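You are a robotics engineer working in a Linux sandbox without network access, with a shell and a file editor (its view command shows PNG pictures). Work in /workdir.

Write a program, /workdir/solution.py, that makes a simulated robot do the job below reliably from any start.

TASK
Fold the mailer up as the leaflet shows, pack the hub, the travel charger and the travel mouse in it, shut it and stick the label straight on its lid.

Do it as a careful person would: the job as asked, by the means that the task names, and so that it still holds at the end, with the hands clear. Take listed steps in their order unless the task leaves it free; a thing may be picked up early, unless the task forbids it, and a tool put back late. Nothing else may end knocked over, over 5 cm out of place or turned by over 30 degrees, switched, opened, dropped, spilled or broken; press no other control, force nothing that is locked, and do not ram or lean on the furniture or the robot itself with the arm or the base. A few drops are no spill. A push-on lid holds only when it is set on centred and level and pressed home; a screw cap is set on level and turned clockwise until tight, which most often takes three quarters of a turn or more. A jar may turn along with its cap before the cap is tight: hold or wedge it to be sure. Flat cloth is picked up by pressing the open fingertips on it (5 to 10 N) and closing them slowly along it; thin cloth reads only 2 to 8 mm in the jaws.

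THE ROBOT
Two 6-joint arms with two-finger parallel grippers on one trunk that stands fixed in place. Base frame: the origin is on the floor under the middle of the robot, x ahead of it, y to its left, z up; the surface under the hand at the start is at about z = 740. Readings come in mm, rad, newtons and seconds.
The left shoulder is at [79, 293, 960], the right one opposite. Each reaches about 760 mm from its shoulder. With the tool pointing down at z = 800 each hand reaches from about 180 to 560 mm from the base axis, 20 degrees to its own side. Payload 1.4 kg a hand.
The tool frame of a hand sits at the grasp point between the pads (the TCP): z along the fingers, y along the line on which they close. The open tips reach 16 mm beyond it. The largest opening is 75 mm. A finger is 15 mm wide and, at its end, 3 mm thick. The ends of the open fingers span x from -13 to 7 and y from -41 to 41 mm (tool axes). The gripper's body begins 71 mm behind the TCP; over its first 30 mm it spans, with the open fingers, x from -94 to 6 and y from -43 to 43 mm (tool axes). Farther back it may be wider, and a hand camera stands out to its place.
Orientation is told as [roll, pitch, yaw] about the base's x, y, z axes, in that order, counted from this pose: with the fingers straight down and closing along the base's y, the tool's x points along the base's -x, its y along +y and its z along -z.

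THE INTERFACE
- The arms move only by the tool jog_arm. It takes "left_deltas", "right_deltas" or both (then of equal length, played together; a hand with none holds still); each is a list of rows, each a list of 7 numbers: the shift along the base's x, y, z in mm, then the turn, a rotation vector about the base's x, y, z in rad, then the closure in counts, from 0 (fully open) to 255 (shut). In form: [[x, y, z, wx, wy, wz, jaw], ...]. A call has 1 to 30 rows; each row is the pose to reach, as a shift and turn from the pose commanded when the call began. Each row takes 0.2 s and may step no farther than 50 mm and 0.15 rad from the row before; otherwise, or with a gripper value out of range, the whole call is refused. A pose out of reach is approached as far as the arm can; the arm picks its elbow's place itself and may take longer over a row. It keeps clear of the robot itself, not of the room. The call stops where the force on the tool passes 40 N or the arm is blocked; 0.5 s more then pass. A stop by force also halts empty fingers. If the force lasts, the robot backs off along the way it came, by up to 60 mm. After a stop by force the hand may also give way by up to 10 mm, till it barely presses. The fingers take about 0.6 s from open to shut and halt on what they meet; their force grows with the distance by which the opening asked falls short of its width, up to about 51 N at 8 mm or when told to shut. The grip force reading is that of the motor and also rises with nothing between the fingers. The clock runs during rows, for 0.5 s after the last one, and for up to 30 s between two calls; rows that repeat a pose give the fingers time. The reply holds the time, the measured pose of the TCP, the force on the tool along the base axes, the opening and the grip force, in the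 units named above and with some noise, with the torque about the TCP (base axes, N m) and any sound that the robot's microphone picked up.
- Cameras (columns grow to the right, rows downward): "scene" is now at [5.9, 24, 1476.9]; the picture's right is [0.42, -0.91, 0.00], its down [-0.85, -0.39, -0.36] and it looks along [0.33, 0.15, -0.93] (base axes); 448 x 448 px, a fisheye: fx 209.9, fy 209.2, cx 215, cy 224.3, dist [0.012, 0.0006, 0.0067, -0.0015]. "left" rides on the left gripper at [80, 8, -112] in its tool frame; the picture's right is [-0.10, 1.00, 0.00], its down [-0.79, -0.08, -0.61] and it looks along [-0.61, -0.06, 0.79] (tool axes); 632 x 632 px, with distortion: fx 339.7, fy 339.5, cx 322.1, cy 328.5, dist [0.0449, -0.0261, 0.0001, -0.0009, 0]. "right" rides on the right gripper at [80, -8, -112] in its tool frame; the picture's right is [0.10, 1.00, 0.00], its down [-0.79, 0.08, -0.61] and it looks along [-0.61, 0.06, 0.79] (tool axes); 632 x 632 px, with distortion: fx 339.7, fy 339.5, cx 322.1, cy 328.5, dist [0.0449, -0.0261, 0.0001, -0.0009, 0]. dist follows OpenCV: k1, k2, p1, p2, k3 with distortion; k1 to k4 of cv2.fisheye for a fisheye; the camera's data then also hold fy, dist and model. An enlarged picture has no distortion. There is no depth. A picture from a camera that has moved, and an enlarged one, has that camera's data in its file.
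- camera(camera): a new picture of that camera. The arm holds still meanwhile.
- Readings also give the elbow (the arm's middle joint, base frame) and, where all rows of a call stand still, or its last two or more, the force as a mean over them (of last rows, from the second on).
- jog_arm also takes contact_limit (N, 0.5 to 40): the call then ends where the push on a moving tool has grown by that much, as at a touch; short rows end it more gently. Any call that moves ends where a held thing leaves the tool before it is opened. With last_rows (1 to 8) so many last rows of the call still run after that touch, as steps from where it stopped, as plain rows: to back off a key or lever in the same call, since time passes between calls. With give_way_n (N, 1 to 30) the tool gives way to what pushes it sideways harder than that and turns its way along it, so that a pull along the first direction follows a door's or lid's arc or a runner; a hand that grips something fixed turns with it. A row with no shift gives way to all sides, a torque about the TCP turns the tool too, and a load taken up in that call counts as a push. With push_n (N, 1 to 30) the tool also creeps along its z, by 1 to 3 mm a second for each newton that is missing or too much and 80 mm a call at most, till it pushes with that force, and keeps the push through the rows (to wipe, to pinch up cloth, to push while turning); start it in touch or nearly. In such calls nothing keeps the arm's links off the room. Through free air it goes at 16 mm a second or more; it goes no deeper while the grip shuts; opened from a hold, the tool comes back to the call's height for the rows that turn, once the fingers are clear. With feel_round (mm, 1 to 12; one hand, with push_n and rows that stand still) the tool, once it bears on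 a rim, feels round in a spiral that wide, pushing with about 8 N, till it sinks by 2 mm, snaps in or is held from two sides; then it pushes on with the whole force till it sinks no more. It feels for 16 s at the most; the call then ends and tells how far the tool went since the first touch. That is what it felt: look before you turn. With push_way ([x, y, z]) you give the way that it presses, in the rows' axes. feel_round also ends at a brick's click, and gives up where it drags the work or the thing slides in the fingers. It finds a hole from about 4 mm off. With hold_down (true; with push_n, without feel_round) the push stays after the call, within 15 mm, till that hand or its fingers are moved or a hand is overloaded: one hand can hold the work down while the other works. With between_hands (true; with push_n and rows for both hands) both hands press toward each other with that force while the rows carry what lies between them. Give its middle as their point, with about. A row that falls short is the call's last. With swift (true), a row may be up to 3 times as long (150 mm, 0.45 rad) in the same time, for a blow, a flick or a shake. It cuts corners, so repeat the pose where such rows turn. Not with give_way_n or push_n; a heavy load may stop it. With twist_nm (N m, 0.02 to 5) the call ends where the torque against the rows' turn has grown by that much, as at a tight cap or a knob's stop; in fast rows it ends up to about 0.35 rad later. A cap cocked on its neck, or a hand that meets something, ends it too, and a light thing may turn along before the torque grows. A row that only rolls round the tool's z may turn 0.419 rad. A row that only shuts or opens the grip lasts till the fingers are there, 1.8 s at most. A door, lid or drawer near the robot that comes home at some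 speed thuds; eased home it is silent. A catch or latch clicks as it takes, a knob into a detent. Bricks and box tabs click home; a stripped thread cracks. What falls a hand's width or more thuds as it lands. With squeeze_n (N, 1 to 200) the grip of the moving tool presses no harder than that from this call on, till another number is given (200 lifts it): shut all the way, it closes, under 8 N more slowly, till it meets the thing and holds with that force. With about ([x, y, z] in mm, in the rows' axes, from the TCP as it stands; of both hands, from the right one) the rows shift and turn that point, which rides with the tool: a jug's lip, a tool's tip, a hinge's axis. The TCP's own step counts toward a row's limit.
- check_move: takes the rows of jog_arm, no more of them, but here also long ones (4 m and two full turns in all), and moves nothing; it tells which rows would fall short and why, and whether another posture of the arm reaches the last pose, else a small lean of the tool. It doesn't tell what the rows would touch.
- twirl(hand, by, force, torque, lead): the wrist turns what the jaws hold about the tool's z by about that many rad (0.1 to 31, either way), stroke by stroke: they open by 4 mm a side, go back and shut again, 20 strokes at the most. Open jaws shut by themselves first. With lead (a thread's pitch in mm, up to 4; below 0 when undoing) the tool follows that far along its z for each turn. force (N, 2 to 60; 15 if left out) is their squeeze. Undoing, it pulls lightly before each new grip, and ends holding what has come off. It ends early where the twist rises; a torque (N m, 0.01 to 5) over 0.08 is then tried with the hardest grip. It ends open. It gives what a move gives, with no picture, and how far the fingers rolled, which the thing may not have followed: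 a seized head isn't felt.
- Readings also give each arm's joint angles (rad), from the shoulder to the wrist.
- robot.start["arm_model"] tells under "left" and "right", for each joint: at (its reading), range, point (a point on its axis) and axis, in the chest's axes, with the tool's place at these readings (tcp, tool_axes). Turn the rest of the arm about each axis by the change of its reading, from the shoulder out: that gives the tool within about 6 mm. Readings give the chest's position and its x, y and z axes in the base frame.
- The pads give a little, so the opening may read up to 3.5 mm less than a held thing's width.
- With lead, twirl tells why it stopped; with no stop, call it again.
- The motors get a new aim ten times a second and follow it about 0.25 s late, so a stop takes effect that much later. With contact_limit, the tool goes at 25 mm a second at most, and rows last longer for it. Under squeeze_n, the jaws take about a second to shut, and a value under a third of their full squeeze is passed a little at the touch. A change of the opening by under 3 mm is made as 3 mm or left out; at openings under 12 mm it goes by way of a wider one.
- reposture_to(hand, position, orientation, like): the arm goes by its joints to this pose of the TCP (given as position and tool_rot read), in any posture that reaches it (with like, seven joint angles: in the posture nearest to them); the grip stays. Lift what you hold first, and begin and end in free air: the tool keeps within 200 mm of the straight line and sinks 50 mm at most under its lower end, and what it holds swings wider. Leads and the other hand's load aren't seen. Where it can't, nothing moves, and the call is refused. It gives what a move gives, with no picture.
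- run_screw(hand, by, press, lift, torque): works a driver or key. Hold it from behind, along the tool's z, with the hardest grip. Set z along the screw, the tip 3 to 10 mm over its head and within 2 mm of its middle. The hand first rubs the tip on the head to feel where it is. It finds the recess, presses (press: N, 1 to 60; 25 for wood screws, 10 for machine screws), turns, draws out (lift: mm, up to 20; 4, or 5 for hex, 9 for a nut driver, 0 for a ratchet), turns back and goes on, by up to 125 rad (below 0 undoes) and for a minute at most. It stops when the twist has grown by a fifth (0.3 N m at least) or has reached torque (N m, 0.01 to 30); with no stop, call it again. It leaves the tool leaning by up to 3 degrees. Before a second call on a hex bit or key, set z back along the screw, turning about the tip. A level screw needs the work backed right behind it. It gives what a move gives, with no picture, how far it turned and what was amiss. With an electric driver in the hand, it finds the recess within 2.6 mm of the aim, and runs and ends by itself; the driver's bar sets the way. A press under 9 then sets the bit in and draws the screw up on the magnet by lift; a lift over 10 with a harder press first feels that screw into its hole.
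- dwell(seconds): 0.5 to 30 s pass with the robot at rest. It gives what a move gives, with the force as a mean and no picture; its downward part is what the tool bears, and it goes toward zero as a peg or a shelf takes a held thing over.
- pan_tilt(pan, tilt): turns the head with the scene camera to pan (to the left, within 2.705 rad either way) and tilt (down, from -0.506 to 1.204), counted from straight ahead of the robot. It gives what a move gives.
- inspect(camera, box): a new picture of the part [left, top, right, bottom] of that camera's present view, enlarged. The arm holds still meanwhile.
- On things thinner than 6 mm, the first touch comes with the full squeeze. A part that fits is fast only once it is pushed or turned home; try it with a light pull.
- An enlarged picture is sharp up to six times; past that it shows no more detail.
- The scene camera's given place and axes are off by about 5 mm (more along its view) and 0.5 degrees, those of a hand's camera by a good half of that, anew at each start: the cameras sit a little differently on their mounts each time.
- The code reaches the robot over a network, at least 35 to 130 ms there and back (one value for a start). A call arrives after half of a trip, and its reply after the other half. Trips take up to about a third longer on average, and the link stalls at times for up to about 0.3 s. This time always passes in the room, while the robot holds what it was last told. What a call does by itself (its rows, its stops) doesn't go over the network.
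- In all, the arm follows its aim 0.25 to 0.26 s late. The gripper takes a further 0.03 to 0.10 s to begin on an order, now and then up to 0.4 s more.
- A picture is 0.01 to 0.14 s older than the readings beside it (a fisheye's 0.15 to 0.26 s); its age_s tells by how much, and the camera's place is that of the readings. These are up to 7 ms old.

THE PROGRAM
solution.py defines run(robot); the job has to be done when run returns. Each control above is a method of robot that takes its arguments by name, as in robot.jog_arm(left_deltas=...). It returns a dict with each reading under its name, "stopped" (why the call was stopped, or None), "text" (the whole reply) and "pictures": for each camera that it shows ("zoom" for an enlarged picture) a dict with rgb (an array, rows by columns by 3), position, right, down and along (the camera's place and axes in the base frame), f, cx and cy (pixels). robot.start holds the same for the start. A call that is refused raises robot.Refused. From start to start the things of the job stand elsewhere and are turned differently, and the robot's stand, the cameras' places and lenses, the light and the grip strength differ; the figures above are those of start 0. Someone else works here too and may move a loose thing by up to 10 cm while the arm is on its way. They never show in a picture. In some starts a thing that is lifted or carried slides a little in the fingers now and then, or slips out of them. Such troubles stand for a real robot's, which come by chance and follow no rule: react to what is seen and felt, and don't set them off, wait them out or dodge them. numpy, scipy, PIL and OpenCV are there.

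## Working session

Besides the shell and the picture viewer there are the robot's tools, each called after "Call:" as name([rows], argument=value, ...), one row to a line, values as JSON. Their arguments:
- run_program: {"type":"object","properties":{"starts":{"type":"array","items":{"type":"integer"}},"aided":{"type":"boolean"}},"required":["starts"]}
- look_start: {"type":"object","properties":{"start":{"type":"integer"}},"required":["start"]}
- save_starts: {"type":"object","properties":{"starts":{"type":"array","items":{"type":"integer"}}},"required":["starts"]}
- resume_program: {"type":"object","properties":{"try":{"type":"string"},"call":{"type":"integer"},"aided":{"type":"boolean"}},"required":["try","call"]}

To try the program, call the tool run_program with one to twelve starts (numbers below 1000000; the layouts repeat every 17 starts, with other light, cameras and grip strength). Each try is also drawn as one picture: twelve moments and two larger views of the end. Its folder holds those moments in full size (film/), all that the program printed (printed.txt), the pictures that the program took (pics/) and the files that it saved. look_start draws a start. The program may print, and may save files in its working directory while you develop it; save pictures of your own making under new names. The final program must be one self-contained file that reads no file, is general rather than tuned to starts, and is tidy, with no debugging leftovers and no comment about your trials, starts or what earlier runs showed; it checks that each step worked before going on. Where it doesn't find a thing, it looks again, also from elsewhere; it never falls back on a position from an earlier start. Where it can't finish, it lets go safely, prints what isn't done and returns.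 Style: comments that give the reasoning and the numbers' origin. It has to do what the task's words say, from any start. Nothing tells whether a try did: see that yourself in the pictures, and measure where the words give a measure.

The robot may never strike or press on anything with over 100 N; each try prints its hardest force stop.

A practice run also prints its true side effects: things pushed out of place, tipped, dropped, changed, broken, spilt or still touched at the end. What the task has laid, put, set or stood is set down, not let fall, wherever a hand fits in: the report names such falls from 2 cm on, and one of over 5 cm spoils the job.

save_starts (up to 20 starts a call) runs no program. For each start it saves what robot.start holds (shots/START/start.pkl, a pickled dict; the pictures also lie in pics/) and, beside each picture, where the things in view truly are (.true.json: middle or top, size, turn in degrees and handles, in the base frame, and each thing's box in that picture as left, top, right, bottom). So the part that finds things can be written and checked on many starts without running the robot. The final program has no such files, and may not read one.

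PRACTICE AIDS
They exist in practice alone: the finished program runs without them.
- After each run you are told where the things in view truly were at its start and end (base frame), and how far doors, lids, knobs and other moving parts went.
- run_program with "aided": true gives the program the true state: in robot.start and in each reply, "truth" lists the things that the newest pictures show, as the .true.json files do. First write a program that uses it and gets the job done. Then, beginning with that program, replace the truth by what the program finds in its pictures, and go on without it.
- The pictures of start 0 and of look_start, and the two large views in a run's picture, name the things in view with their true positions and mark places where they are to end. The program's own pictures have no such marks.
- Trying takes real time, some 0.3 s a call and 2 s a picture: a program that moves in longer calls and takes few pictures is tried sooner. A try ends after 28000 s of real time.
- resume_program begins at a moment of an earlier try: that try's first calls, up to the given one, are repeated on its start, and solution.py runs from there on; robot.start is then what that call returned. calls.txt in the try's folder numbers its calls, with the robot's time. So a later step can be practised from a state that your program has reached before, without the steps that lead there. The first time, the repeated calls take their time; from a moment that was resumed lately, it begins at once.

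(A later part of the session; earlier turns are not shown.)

```bash
cd /workdir && ls && wc -l src/*.py dev/*.py
```

```text
ck
dev
old
pics
runs
shots
solution.py
src
start0
   138 src/a_base.py
    75 src/b_card.py
   257 src/c_arm.py
   129 src/d_blank.py
   184 src/d_sight.py
   198 src/e_bench.py
   152 src/e_move.py
   168 src/e_pack.py
   232 src/f_fold.py
    77 src/g_shut.py
     5 dev/aid.py
    54 dev/dry.py
    15 dev/edge.py
    13 dev/geo.py
    98 dev/harness.py
    88 dev/kin.py
    26 dev/lay.py
    87 dev/model.py
    15 dev/mont.py
    14 dev/opt.py
     5 dev/rch.py
    10 dev/rect.py
    20 dev/t1.py
    12 dev/t10.py
     6 dev/t11.py
    10 dev/t12.py
    13 dev/t13.py
    15 dev/t14.py
     6 dev/t15.py
    17 dev/t16.py
    11 dev/t17.py
    17 dev/t18.py
    17 dev/t19.py
    24 dev/t2.py
    18 dev/t20.py
     9 dev/t21.py
    14 dev/t22.py
     8 dev/t23.py
    12 dev/t24.py
    42 dev/t3.py
    29 dev/t4.py
    16 dev/t5.py
    21 dev/t6.py
    17 dev/t7.py
    24 dev/t8.py
     4 dev/t9.py
    14 dev/tab.py
    56 dev/vis.py
  2492 total
```

```bash
cd /workdir && cat src/a_base.py src/b_card.py src/c_arm.py
```

```text
"""Fold a roll-end mailer, pack three things in it, shut it and label it.

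Lengths are mm. Angles are degrees, except joint angles and rotation vectors (rad).
"""
import re

import cv2
import numpy as np
from numpy.lib.stride_tricks import sliding_window_view
from scipy.ndimage import map_coordinates
from scipy.optimize import least_squares
from scipy.spatial.transform import Rotation

TABLE_Z = 740.0
LEFT, RIGHT = 1, -1                 # a side is the sign of y on that side
SIDES = (LEFT, RIGHT)
UP = np.array([0.0, 0.0, 1.0])


class Stuck(Exception):
    """A step did not work, nor did trying it again."""


# ---------------------------------------------------------------- geometry

def turn(vector):
    return cv2.Rodrigues(np.asarray(vector, float))[0]


def turn_vector(matrix):
    return Rotation.from_matrix(matrix).as_rotvec()


def about(axis, degrees):
    return turn(np.radians(degrees) * np.asarray(axis, float))


def pose(place, axes=np.eye(3)):
    out = np.eye(4)
    out[:3, :3], out[:3, 3] = axes, place
    return out


def invert(frame):
    return pose(-frame[:3, :3].T @ frame[:3, 3], frame[:3, :3].T)


def carry(frame, points):
    return np.asarray(points, float) @ frame[:3, :3].T + frame[:3, 3]


def nudge(six):
    return pose(six[:3], turn(six[3:6]))


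def blend(a, b, share):
    swing = turn_vector(b[:3, :3] @ a[:3, :3].T)
    return pose(a[:3, 3] + share * (b[:3, 3] - a[:3, 3]), turn(share * swing) @ a[:3, :3])


def apart(a, b):
    """Distance (mm) and angle (rad) between two poses."""
    cosine = (np.sum(a[:3, :3] * b[:3, :3]) - 1) / 2
    return np.linalg.norm(a[:3, 3] - b[:3, 3]), np.arccos(np.clip(cosine, -1, 1))


def on_table(x, y, heading):
    return pose([x, y, TABLE_Z], about(UP, heading))


def unit(vector):
    vector = np.asarray(vector, float)
    return vector / (np.linalg.norm(vector, axis=-1, keepdims=True) + 1e-12)


def cos(degrees):
    return np.cos(np.radians(degrees))


def sin(degrees):
    return np.sin(np.radians(degrees))


def bearing(vector):
    return np.degrees(np.arctan2(vector[1], vector[0]))


def wrap(degrees, period=360):
    return (degrees + period / 2) % period - period / 2


def shift(place, goal):
    """From one place (x, y, heading) to another."""
    return np.array([goal[0] - place[0], goal[1] - place[1], wrap(goal[2] - place[2])])


# ---------------------------------------------------------------- pictures

class Picture:
    """A camera's picture with its lens, and the pose that the camera is believed to have had."""

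    def __init__(self, data, frame=None):
        self.data, self.rgb = data, data["rgb"]
        axes = Rotation.from_matrix(np.c_[data["right"], data["down"], data["along"]])
        self.told = pose(data["position"], axes.as_matrix())
        self.frame = self.told if frame is None else frame

    def pixels(self, points, frame=None):
        data = self.data
        x, y, z = np.moveaxis(carry(invert(self.frame if frame is None else frame), points), -1, 0)
        k = data.get("dist")
        if data.get("model") == "fisheye":
            r = np.hypot(x, y) + 1e-9
            t = np.arctan2(r, z)
            scale = (t + k[0] * t ** 3 + k[1] * t ** 5 + k[2] * t ** 7 + k[3] * t ** 9) / r
            a, b = x * scale, y * scale
        else:
            a, b = x / np.maximum(z, 1e-3), y / np.maximum(z, 1e-3)
            if k is not None:
                r2 = np.minimum(a * a + b * b, 2.2)     # the polynomial holds only up to the corners
                scale = 1 + k[0] * r2 + k[1] * r2 ** 2 + k[4] * r2 ** 3
                a, b = (a * scale + 2 * k[2] * a * b + k[3] * (r2 + 2 * a * a),
                        b * scale + k[2] * (r2 + 2 * b * b) + 2 * k[3] * a * b)
        # cx and cy count from a pixel's corner, array indices from its middle.
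        return np.stack([data["cx"] - 0.5 + data["f"] * a,
                         data["cy"] - 0.5 + data.get("fy", data["f"]) * b], -1)

    def logs(self, blur=0.8):
        """Logarithms of red, green and blue: their differences don't depend on light or shade."""
        return np.log(cv2.GaussianBlur(self.rgb.astype(np.float32), (0, 0), blur) + 2)

    def sample(self, image, points):
        """The values of an image of this picture's size at points in the room; nan outside it."""
        at = self.pixels(points).astype(np.float32).reshape(-1, 2)
        rows = np.pad(at, ((0, 1024 - len(at) % 1024), (0, 0))).reshape(-1, 1024, 2)    # remap takes only grids
        values = cv2.remap(image, rows, None, cv2.INTER_LINEAR, borderValue=(np.nan,) * 4)
        return values.reshape(rows.size // 2, -1)[:len(at)].reshape(np.shape(points)[:-1] + image.shape[2:])


# ---------------------------------------------------------------- the mailer
# Its frame lies on the table under the middle of its floor: x toward the lid, y to the left, z up.
# The measures are those of the blank, taken from pictures of it straightened to the table's plane.

CARD = 2.8                          # thickness; the creases turn about its middle
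FLOOR_X, FLOOR_Y = 56.5, 103.2      # from the middle to the creases of the walls
WALL = 57.0                         # from a wall's crease to its top
LID, TUCK = 110.0, 50.4
EAR_Y, WING_Y = 100.0, 92.0         # creases of the ears and of the lid's wings
RIM, INNER = 7.0, 55.0              # top strip and inner leaf of a double side wall

# The left half of the blank's outline, from the tuck flap round to the thumb notch.
OUTLINE = np.array([
    (273.9, 0), (273.9, 67), (271, 77), (263.5, 84.4), (253.5, 87.3), (224, 87.3), (223, 92), (217, 92),
    (200, 140), (163, 140), (145.8, 130.3), (130.1, 118.4), (119.8, 105.3), (115.5, 92), (113.5, 92),
    (113, 100), (111.6, 101), (109.8, 127), (95.8, 152.3), (63, 152.3), (58.2, 149), (58.1, 160),
    (54.2, 160), (51.1, 222.2), (-51.1, 222.2), (-54.2, 160), (-58.1, 160), (-58.2, 149), (-63, 152.3),
    (-95.8, 152.3), (-109.8, 127), (-111.6, 101), (-113.4, 100), (-113.4, 11), (-105.5, 8), (-102, 0)])
OUTLINE = np.r_[OUTLINE, OUTLINE[-2:0:-1] * [1, -1]]


def rectangle(x0, x1, y0, y1):
    return [(x0, y0), (x1, y0), (x1, y1), (x0, y1)]


def list_panels():
    """{panel: (the panel it hangs on, a point of its crease, the way it lies from there, its corners)}."""
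    top, lid, rim = FLOOR_X + WALL, FLOOR_X + WALL + LID, FLOOR_Y + WALL
    tuck = [(273.9, 67), (271, 77), (263.5, 84.4), (253.5, 87.3), (lid, 87.3)]
    panels = {
        "floor": (None, (0, 0), (1, 0), rectangle(-FLOOR_X, FLOOR_X, -FLOOR_Y, FLOOR_Y)),
        "front": ("floor", (-FLOOR_X, 0), (-1, 0), rectangle(-top, -FLOOR_X, -EAR_Y, EAR_Y)),
        "back": ("floor", (FLOOR_X, 0), (1, 0), rectangle(FLOOR_X, top, -EAR_Y, EAR_Y)),
        "lid": ("back", (top, 0), (1, 0), rectangle(top, lid, -WING_Y, WING_Y)),
        "tuck": ("lid", (lid, 0), (1, 0), [(x, -y) for x, y in tuck[::-1]] + tuck)}
    ear = np.array([(58.2, EAR_Y), (111.6, EAR_Y), (109.8, 127), (95.8, 152.3), (63, 152.3), (58.2, 149)])
    wing = [(115.5, WING_Y), (217, WING_Y), (200, 140), (163, 140), (145.8, 130.3), (130.1, 118.4), (119.8, 105.3)]
    for side in SIDES:
        for name, parent, y, corners in [
                ("front ear", "front", EAR_Y, ear[::-1] * [-1, 1]),
                ("back ear", "back", EAR_Y, ear),
                ("wing", "lid", WING_Y, wing),
                ("outer", "floor", FLOOR_Y, rectangle(-58.1, 58.1, FLOOR_Y, rim)),
                ("rim", ("outer", side), rim, rectangle(-54.2, 54.2, rim, rim + RIM)),
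                ("inner", ("rim", side), rim + RIM, [(-54, rim + RIM), (54, rim + RIM), (51.1, 222.2), (-51.1, 222.2)])]:
            panels[name, side] = (parent, (0, side * y), (0, side), np.array(corners)[::side] * [1, side])
    return {name: (parent, np.r_[point, CARD / 2], np.r_[way, 0], np.array(corners, float))
            for name, (parent, point, way, corners) in panels.items()}


PANELS = list_panels()


def panel_frames(box, folds):
    """For each panel the pose that takes its points in the flat blank to where the folds put them."""
    frames = {None: box}
    for name, (parent, point, way, _) in PANELS.items():
        bend = about([way[1], -way[0], 0], folds.get(name, 0.0))
        frames[name] = frames[parent] @ pose(point - bend @ point, bend)
    del frames[None]
    return frames


def edge_points(corners, spacing, shortest=10.0):
    """Points along the edges of an anticlockwise polygon, and the outward normal at each."""
    points, normals = [], []
    for a, b in zip(corners, np.roll(corners, -1, 0)):
        length, way = np.linalg.norm(b - a), unit(b - a)
        if length >= shortest:
            for t in np.linspace(2.5, length - 2.5, max(2, int(length / spacing))):
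                points.append([*(a + way * t), 0])
                normals.append([way[1], -way[0], 0])
    return np.array(points), np.array(normals)


# ---------------------------------------------------------------- the arms

JOINTS = [0, 1, 3, 4, 5, 6]         # the third of the seven readings is no joint
STRAIGHT_DOWN = np.diag([-1.0, 1.0, -1.0])
TIP = pose([0, 0, 16])              # poses of a hand are those of the point between its fingers' ends
FULL_OPENING = 75.0
# Joint angles with the hand high up and outside the head camera's view of the table.
PARKED = np.array([-0.55, -0.05, 1.75, 1.40, 1.57, -0.5])
# N m for each rad that a joint lags behind its command, from pressing on the table.
STIFFNESS = np.array([300.0, 280.0, 250.0, 22.0, 15.0, 10.0])

# An arm's errors: the pose of its foot (6 numbers), the zero of each joint (6), the seat of its
# camera (6) and the sag of each joint (6, rad per N m). USUAL and SPREAD are what is expected.
FOOT, ZERO, SEAT, SAG = (slice(i, i + 6) for i in range(0, 24, 6))
USUAL = np.r_[np.zeros(18), 0, 0.001, 0.0003, 0.007, 0.007, 0]
SPREAD = np.r_[15, 15, 10, 0.02, 0.02, 1e-6, 0.02, 0.02, 0.02, 0.06, 0.06, 0.06,
               3, 3, 4, 0.006, 0.006, 0.006, 1e-6, 0.0005, 0.0007, 0.002, 0.002, 1e-6]
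PLAY = np.array([1.5, 0.5, 0.25, 0.3, 0.55, 0.4]) / 1000    # half the backlash of each gear
LINK_KG = np.array([1.47, 0.98, 0.47, 0.4, 0.6])            # rough; the sag is fitted against them


def hand(yaw=0.0, lean=0.0, toward=0.0):
    """Axes of a hand whose camera looks along yaw, leant so that its fingers point toward a bearing."""
    return about([sin(toward), -cos(toward), 0], lean) @ about(UP, yaw) @ STRAIGHT_DOWN


class Arm:
    def __init__(self, start, side):
        self.side, self.name = side, "left" if side == LEFT else "right"
        model = start["arm_model"][self.name]
        chest = pose(start["chest position"], np.transpose(start["chest axes"]))
        self.zero = np.array(model["at"])[JOINTS]
        self.low, self.high = np.array(model["range"])[JOINTS].T + [[0.02], [-0.02]]
        self.points = carry(chest, np.array(model["point"])[JOINTS])
        self.axes = unit(np.array(model["axis"])[JOINTS] @ chest[:3, :3].T)
        self.tool = chest @ pose(model["tcp"], Rotation.from_matrix(np.transpose(model["tool_axes"])).as_matrix())
        self.errors = USUAL.copy()
        self.sightings = []
        self.finger_ends = []
        self.opening = FULL_OPENING
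        self.read(start)
        self.mount = invert(self.reading) @ Picture(start["pictures"][self.name]).told
        self.goal = self.joints.copy()      # where the joints are meant to be ...
        self.push = np.zeros(3)             # ... the force meant for the fingertips there ...
        self.command = self.reading         # ... and the pose of the TCP that was asked for that
        self.trim = np.zeros(3)             # added to each command, for what the tool rests off it
        self.slack = np.zeros(6)            # how far each link trails its motor within the backlash

    def read(self, reply):
        turned = Rotation.from_euler("xyz", reply[self.name + "_tool_rot"]).as_matrix()
        self.reading = pose(reply[self.name + "_position"], turned @ STRAIGHT_DOWN)
        self.gap = reply[self.name + "_opening"]
        self.force = np.array(reply.get(self.name + "_mean force", reply[self.name + "_ft_force"]))
        # The pose is read more finely than the joints are, so the joints are worked out from it.
        coarse = np.array(reply[self.name + "_joint angles"])[JOINTS]
        self.joints = self.solve(self.reading, coarse, lambda q: self.chain(q)[0], limited=False)[0]

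    def chain(self, joints):
        """The TCP's pose as it would be read, and a point on and the direction of each joint's axis."""
        axes, place = np.eye(3), np.zeros(3)
        points, ways = np.empty((6, 3)), np.empty((6, 3))
        for i in range(6):
            points[i], ways[i] = axes @ self.points[i] + place, axes @ self.axes[i]
            axes = axes @ turn(self.axes[i] * (joints[i] - self.zero[i]))
            place = points[i] - axes @ self.points[i]
        return pose(place, axes) @ self.tool, points, ways

    def weight(self, joints):
        """The torque of the arm's own weight on each joint."""
        tool, points, ways = self.chain(joints)
        middles = np.r_[(points[1:4] + points[2:5]) / 2, points[5:], [carry(tool, [-44, 0, -90])]]
        mass = np.cumsum(LINK_KG[::-1])[::-1, None]
        lever = np.cumsum((middles * LINK_KG[:, None])[::-1], 0)[::-1] - mass * points[1:]
        return np.r_[0, 0.00981 * (lever[:, 0] * ways[1:, 1] - lever[:, 1] * ways[1:, 0])]

    def tip_at(self, joints, errors=None):
        """Where the fingertips truly are when the joints read so."""
        errors = self.errors if errors is None else errors
        foot = pose(self.points[0]) @ nudge(errors[FOOT]) @ pose(-self.points[0])
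        return foot @ self.chain(joints + errors[ZERO] + errors[SAG] * self.weight(joints))[0] @ TIP

    def camera_seat(self, errors=None):
        return invert(TIP) @ self.mount @ nudge((self.errors if errors is None else errors)[SEAT])

    @property
    def tip(self):
        return self.tip_at(self.joints - self.slack)

    @property
    def aim(self):
        return self.tip_at(self.goal)

    def solve(self, target, joints, forward=None, limited=True):
        """Joint angles near the given ones for a pose, and by how much (mm) they miss it."""
        forward = forward or self.tip_at
        for _ in range(40):
            now = forward(joints)
            # A turn is weighed by the 200 mm from the wrist to the fingers.
            miss = np.r_[target[:3, 3] - now[:3, 3], 200 * turn_vector(target[:3, :3] @ now[:3, :3].T)]
            if miss @ miss < 0.002:
                break
            tool, points, ways = self.chain(joints)
            slopes = np.c_[np.cross(ways, tool[:3, 3] - points), 200 * ways]
            step = np.linalg.solve(slopes @ slopes.T + 25 * np.eye(6), slopes @ miss)
            joints = joints + step * min(1, 0.4 / (abs(step).max() + 1e-9))
            if limited:
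                joints = np.clip(joints, self.low, self.high)
        return joints, np.linalg.norm(miss)

    def posture(self, target):
        """Joint angles for a pose with the elbow up and the wrist unflipped, or None if out of reach."""
        way = target[:2, 3] - self.points[0, :2]
        seed = np.array([-self.side * np.arctan2(way[1], way[0]), 0.6, 1.6, 0.8, 1.57, 0.0])
        joints, miss = self.solve(target, seed)
        return joints if miss < 1 else None

    def asked(self, joints, push):
        """The pose to command so that the soft joints press with that force where they are stopped."""
        tool, points, ways = self.chain(joints)
        torques = np.cross(ways, (tool @ TIP)[:3, 3] - points) @ push / 1000
        return pose(self.trim) @ self.chain(np.clip(joints + torques / STIFFNESS, self.low, self.high))[0]

    def row(self, to, opening):
        """The row of jog_arm for a pose of the TCP and an opening."""
        swing = turn_vector(to[:3, :3] @ self.command[:3, :3].T)
        return np.r_[(to - self.command)[:3, 3], swing, np.clip(255 * (1 - opening / FULL_OPENING), 0, 255)].tolist()

    # A plan is a list of steps (joints, push, opening), one for each 0.2 s.

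    def along(self, poses, speed=100.0, push=(0, 0, 0), opening=None):
        """Plan straight lines through the poses at a speed (mm/s); push and opening may be one for each."""
        pushes = np.broadcast_to(np.asarray(push, float), (len(poses), 3))
        openings = np.broadcast_to(self.opening if opening is None else opening, len(poses))
        plan, joints, last = [], self.goal, (self.aim, self.push, self.opening)
        for now in zip(poses, pushes, openings):
            far, wide = apart(last[0], now[0])
            # A push grows by 3 N a step at most, so that it doesn't come as a blow.
            count = int(np.ceil(max(max(far, 200 * wide) / (0.2 * speed), np.linalg.norm(now[1] - last[1]) / 3, 1)))
            for share in np.arange(1, count + 1) / count:
                joints, miss = self.solve(blend(last[0], now[0], share), joints)
                if miss > 6:
                    raise Stuck(f"the {self.name} hand can't reach {np.round(now[0][:3, 3])}")
                plan.append((joints, last[1] + share * (now[1] - last[1]), last[2] + share * (now[2] - last[2])))
            last = now
        return plan

    def swing(self, joints, opening=None):
        """Plan a move through free air by the joints."""
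        count = int(np.ceil(abs(joints - self.goal).max() / 0.12)) + 1
        opening = self.opening if opening is None else opening
        return [(self.goal + (joints - self.goal) * i / count, np.zeros(3), opening) for i in range(1, count + 1)]


def shorten(steps):
    """Divide steps {arm: (pose, opening)} so that none is longer than a row may be: 50 mm and 0.15 rad."""
    out, last = [], {arm: arm.command for arm in steps[0]}
    for step in steps:
        parts = int(max(max(np.divide(apart(last[arm], step[arm][0]), (48, 0.145))) for arm in step)) + 1
        out += [{arm: (blend(last[arm], to, (k + 1) / parts), opening) for arm, (to, opening) in step.items()}
                for k in range(parts)]
        last = {arm: step[arm][0] for arm in step}
    return out


class Rig:
    """The robot, with the errors of its arms and cameras taken out."""

    def __init__(self, robot):
        self.robot = robot
        self.arms = {side: Arm(robot.start, side) for side in SIDES}
        self.reply = robot.start
        self.head = None                # the head camera's whole picture; the head then stays put

    def note(self, reply):
        self.reply = reply
        for arm in self.arms.values():
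            arm.read(reply)
        return reply

    def anchor(self, arm):
        """Command the pose that the arm is in: rows count from the command, so it has to be known."""
        turned = Rotation.from_matrix(arm.reading[:3, :3] @ STRAIGHT_DOWN).as_euler("xyz")
        arm.command = arm.reading
        try:
            self.note(self.robot.reposture_to(hand=arm.name, position=arm.command[:3, 3].tolist(),
                                              orientation=turned.tolist(),
                                              like=self.reply[arm.name + "_joint angles"]))
        except self.robot.Refused:
            pass                        # the reading is within a millimetre or two of the command

    def play(self, plans, **options):
        """Run the plans {arm: plan} together. Returns what was heard meanwhile."""
        plans = {arm: plans.get(arm, [(arm.goal, arm.push, arm.opening)]) for arm in self.arms.values()}
        steps = [{} for _ in range(max(len(plan) for plan in plans.values()))]
        for arm, plan in plans.items():
            for i, step in enumerate(steps):
                joints, arm.push, arm.opening = plan[min(i, len(plan) - 1)]
                arm.slack, arm.goal = np.clip(arm.slack + joints - arm.goal, -PLAY, PLAY), joints
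                step[arm] = arm.asked(joints, arm.push), arm.opening
        heard, hitches = "", 0
        while steps:
            steps = shorten(steps)
            reply = self.note(self.robot.jog_arm(
                **{arm.name + "_deltas": [arm.row(*step[arm]) for step in steps[:30]] for arm in plans}, **options))
            heard, stopped = heard + reply["text"], reply["stopped"] or ""
            if not stopped and "out of reach" not in reply["text"]:
                for arm in plans:
                    arm.command = steps[:30][-1][arm][0]
                steps = steps[30:]
                continue
            for arm in plans:
                self.anchor(arm)
            # Card that gives way between the jaws is taken for a dropped thing; the move then goes on.
            hitches += 1
            if "left the tool" not in stopped or hitches > 8:
                for arm in plans:
                    arm.goal, arm.push = arm.joints.copy(), np.zeros(3)
                raise Stuck(f"a move ended early: {stopped or 'out of reach'}")
            row = re.search(r"row (\d+)", stopped)
            steps = steps[int(row[1]) - 1 if row else len(steps[:30]) - 1:]
        return heard

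    def move(self, arm, poses, speed=100.0, push=(0, 0, 0), opening=None, **options):
        return self.play({arm: arm.along(poses, speed, push, opening)}, **options)

    def settle(self, *arms):
        """In free air, take out what the hands have come to rest off their aims."""
        for _ in range(2):
            off = {arm: arm.aim[:3, 3] - arm.tip[:3, 3] for arm in arms}
            arms = [arm for arm in arms if np.linalg.norm(off[arm]) > 1.2]
            for arm in arms:
                arm.trim = np.clip(arm.trim + 0.8 * off[arm], -12, 12)
            if arms:
                self.play({arm: arm.along([arm.aim]) * 2 for arm in arms})

    def rest(self, seconds=0.5):
        self.note(self.robot.dwell(seconds=seconds))

    def aim_head(self, pan=0.0, tilt=1.1):
        self.note(self.robot.pan_tilt(pan=pan, tilt=tilt))
        self.rest()
        self.head = Picture(self.robot.camera(camera="scene")["pictures"]["scene"])

    def look(self, points):
        """An enlarged picture from the head that takes in the points."""
        at = self.head.pixels(points)
        size = self.head.rgb.shape[0]
        half = min(max(np.ptp(at, axis=0).max() / 2 + 2, 20), size / 2)
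        middle = np.clip((at.min(0) + at.max(0)) / 2, half, size - half)
        box = [int(v) for v in np.r_[middle - half, middle + half].round()]
        return Picture(self.robot.inspect(camera="scene", box=box)["pictures"]["zoom"], self.head.frame)

    def look_from(self, arm):
        data = self.robot.camera(camera=arm.name)["pictures"][arm.name]
        return Picture(data, arm.tip @ arm.camera_seat())
```

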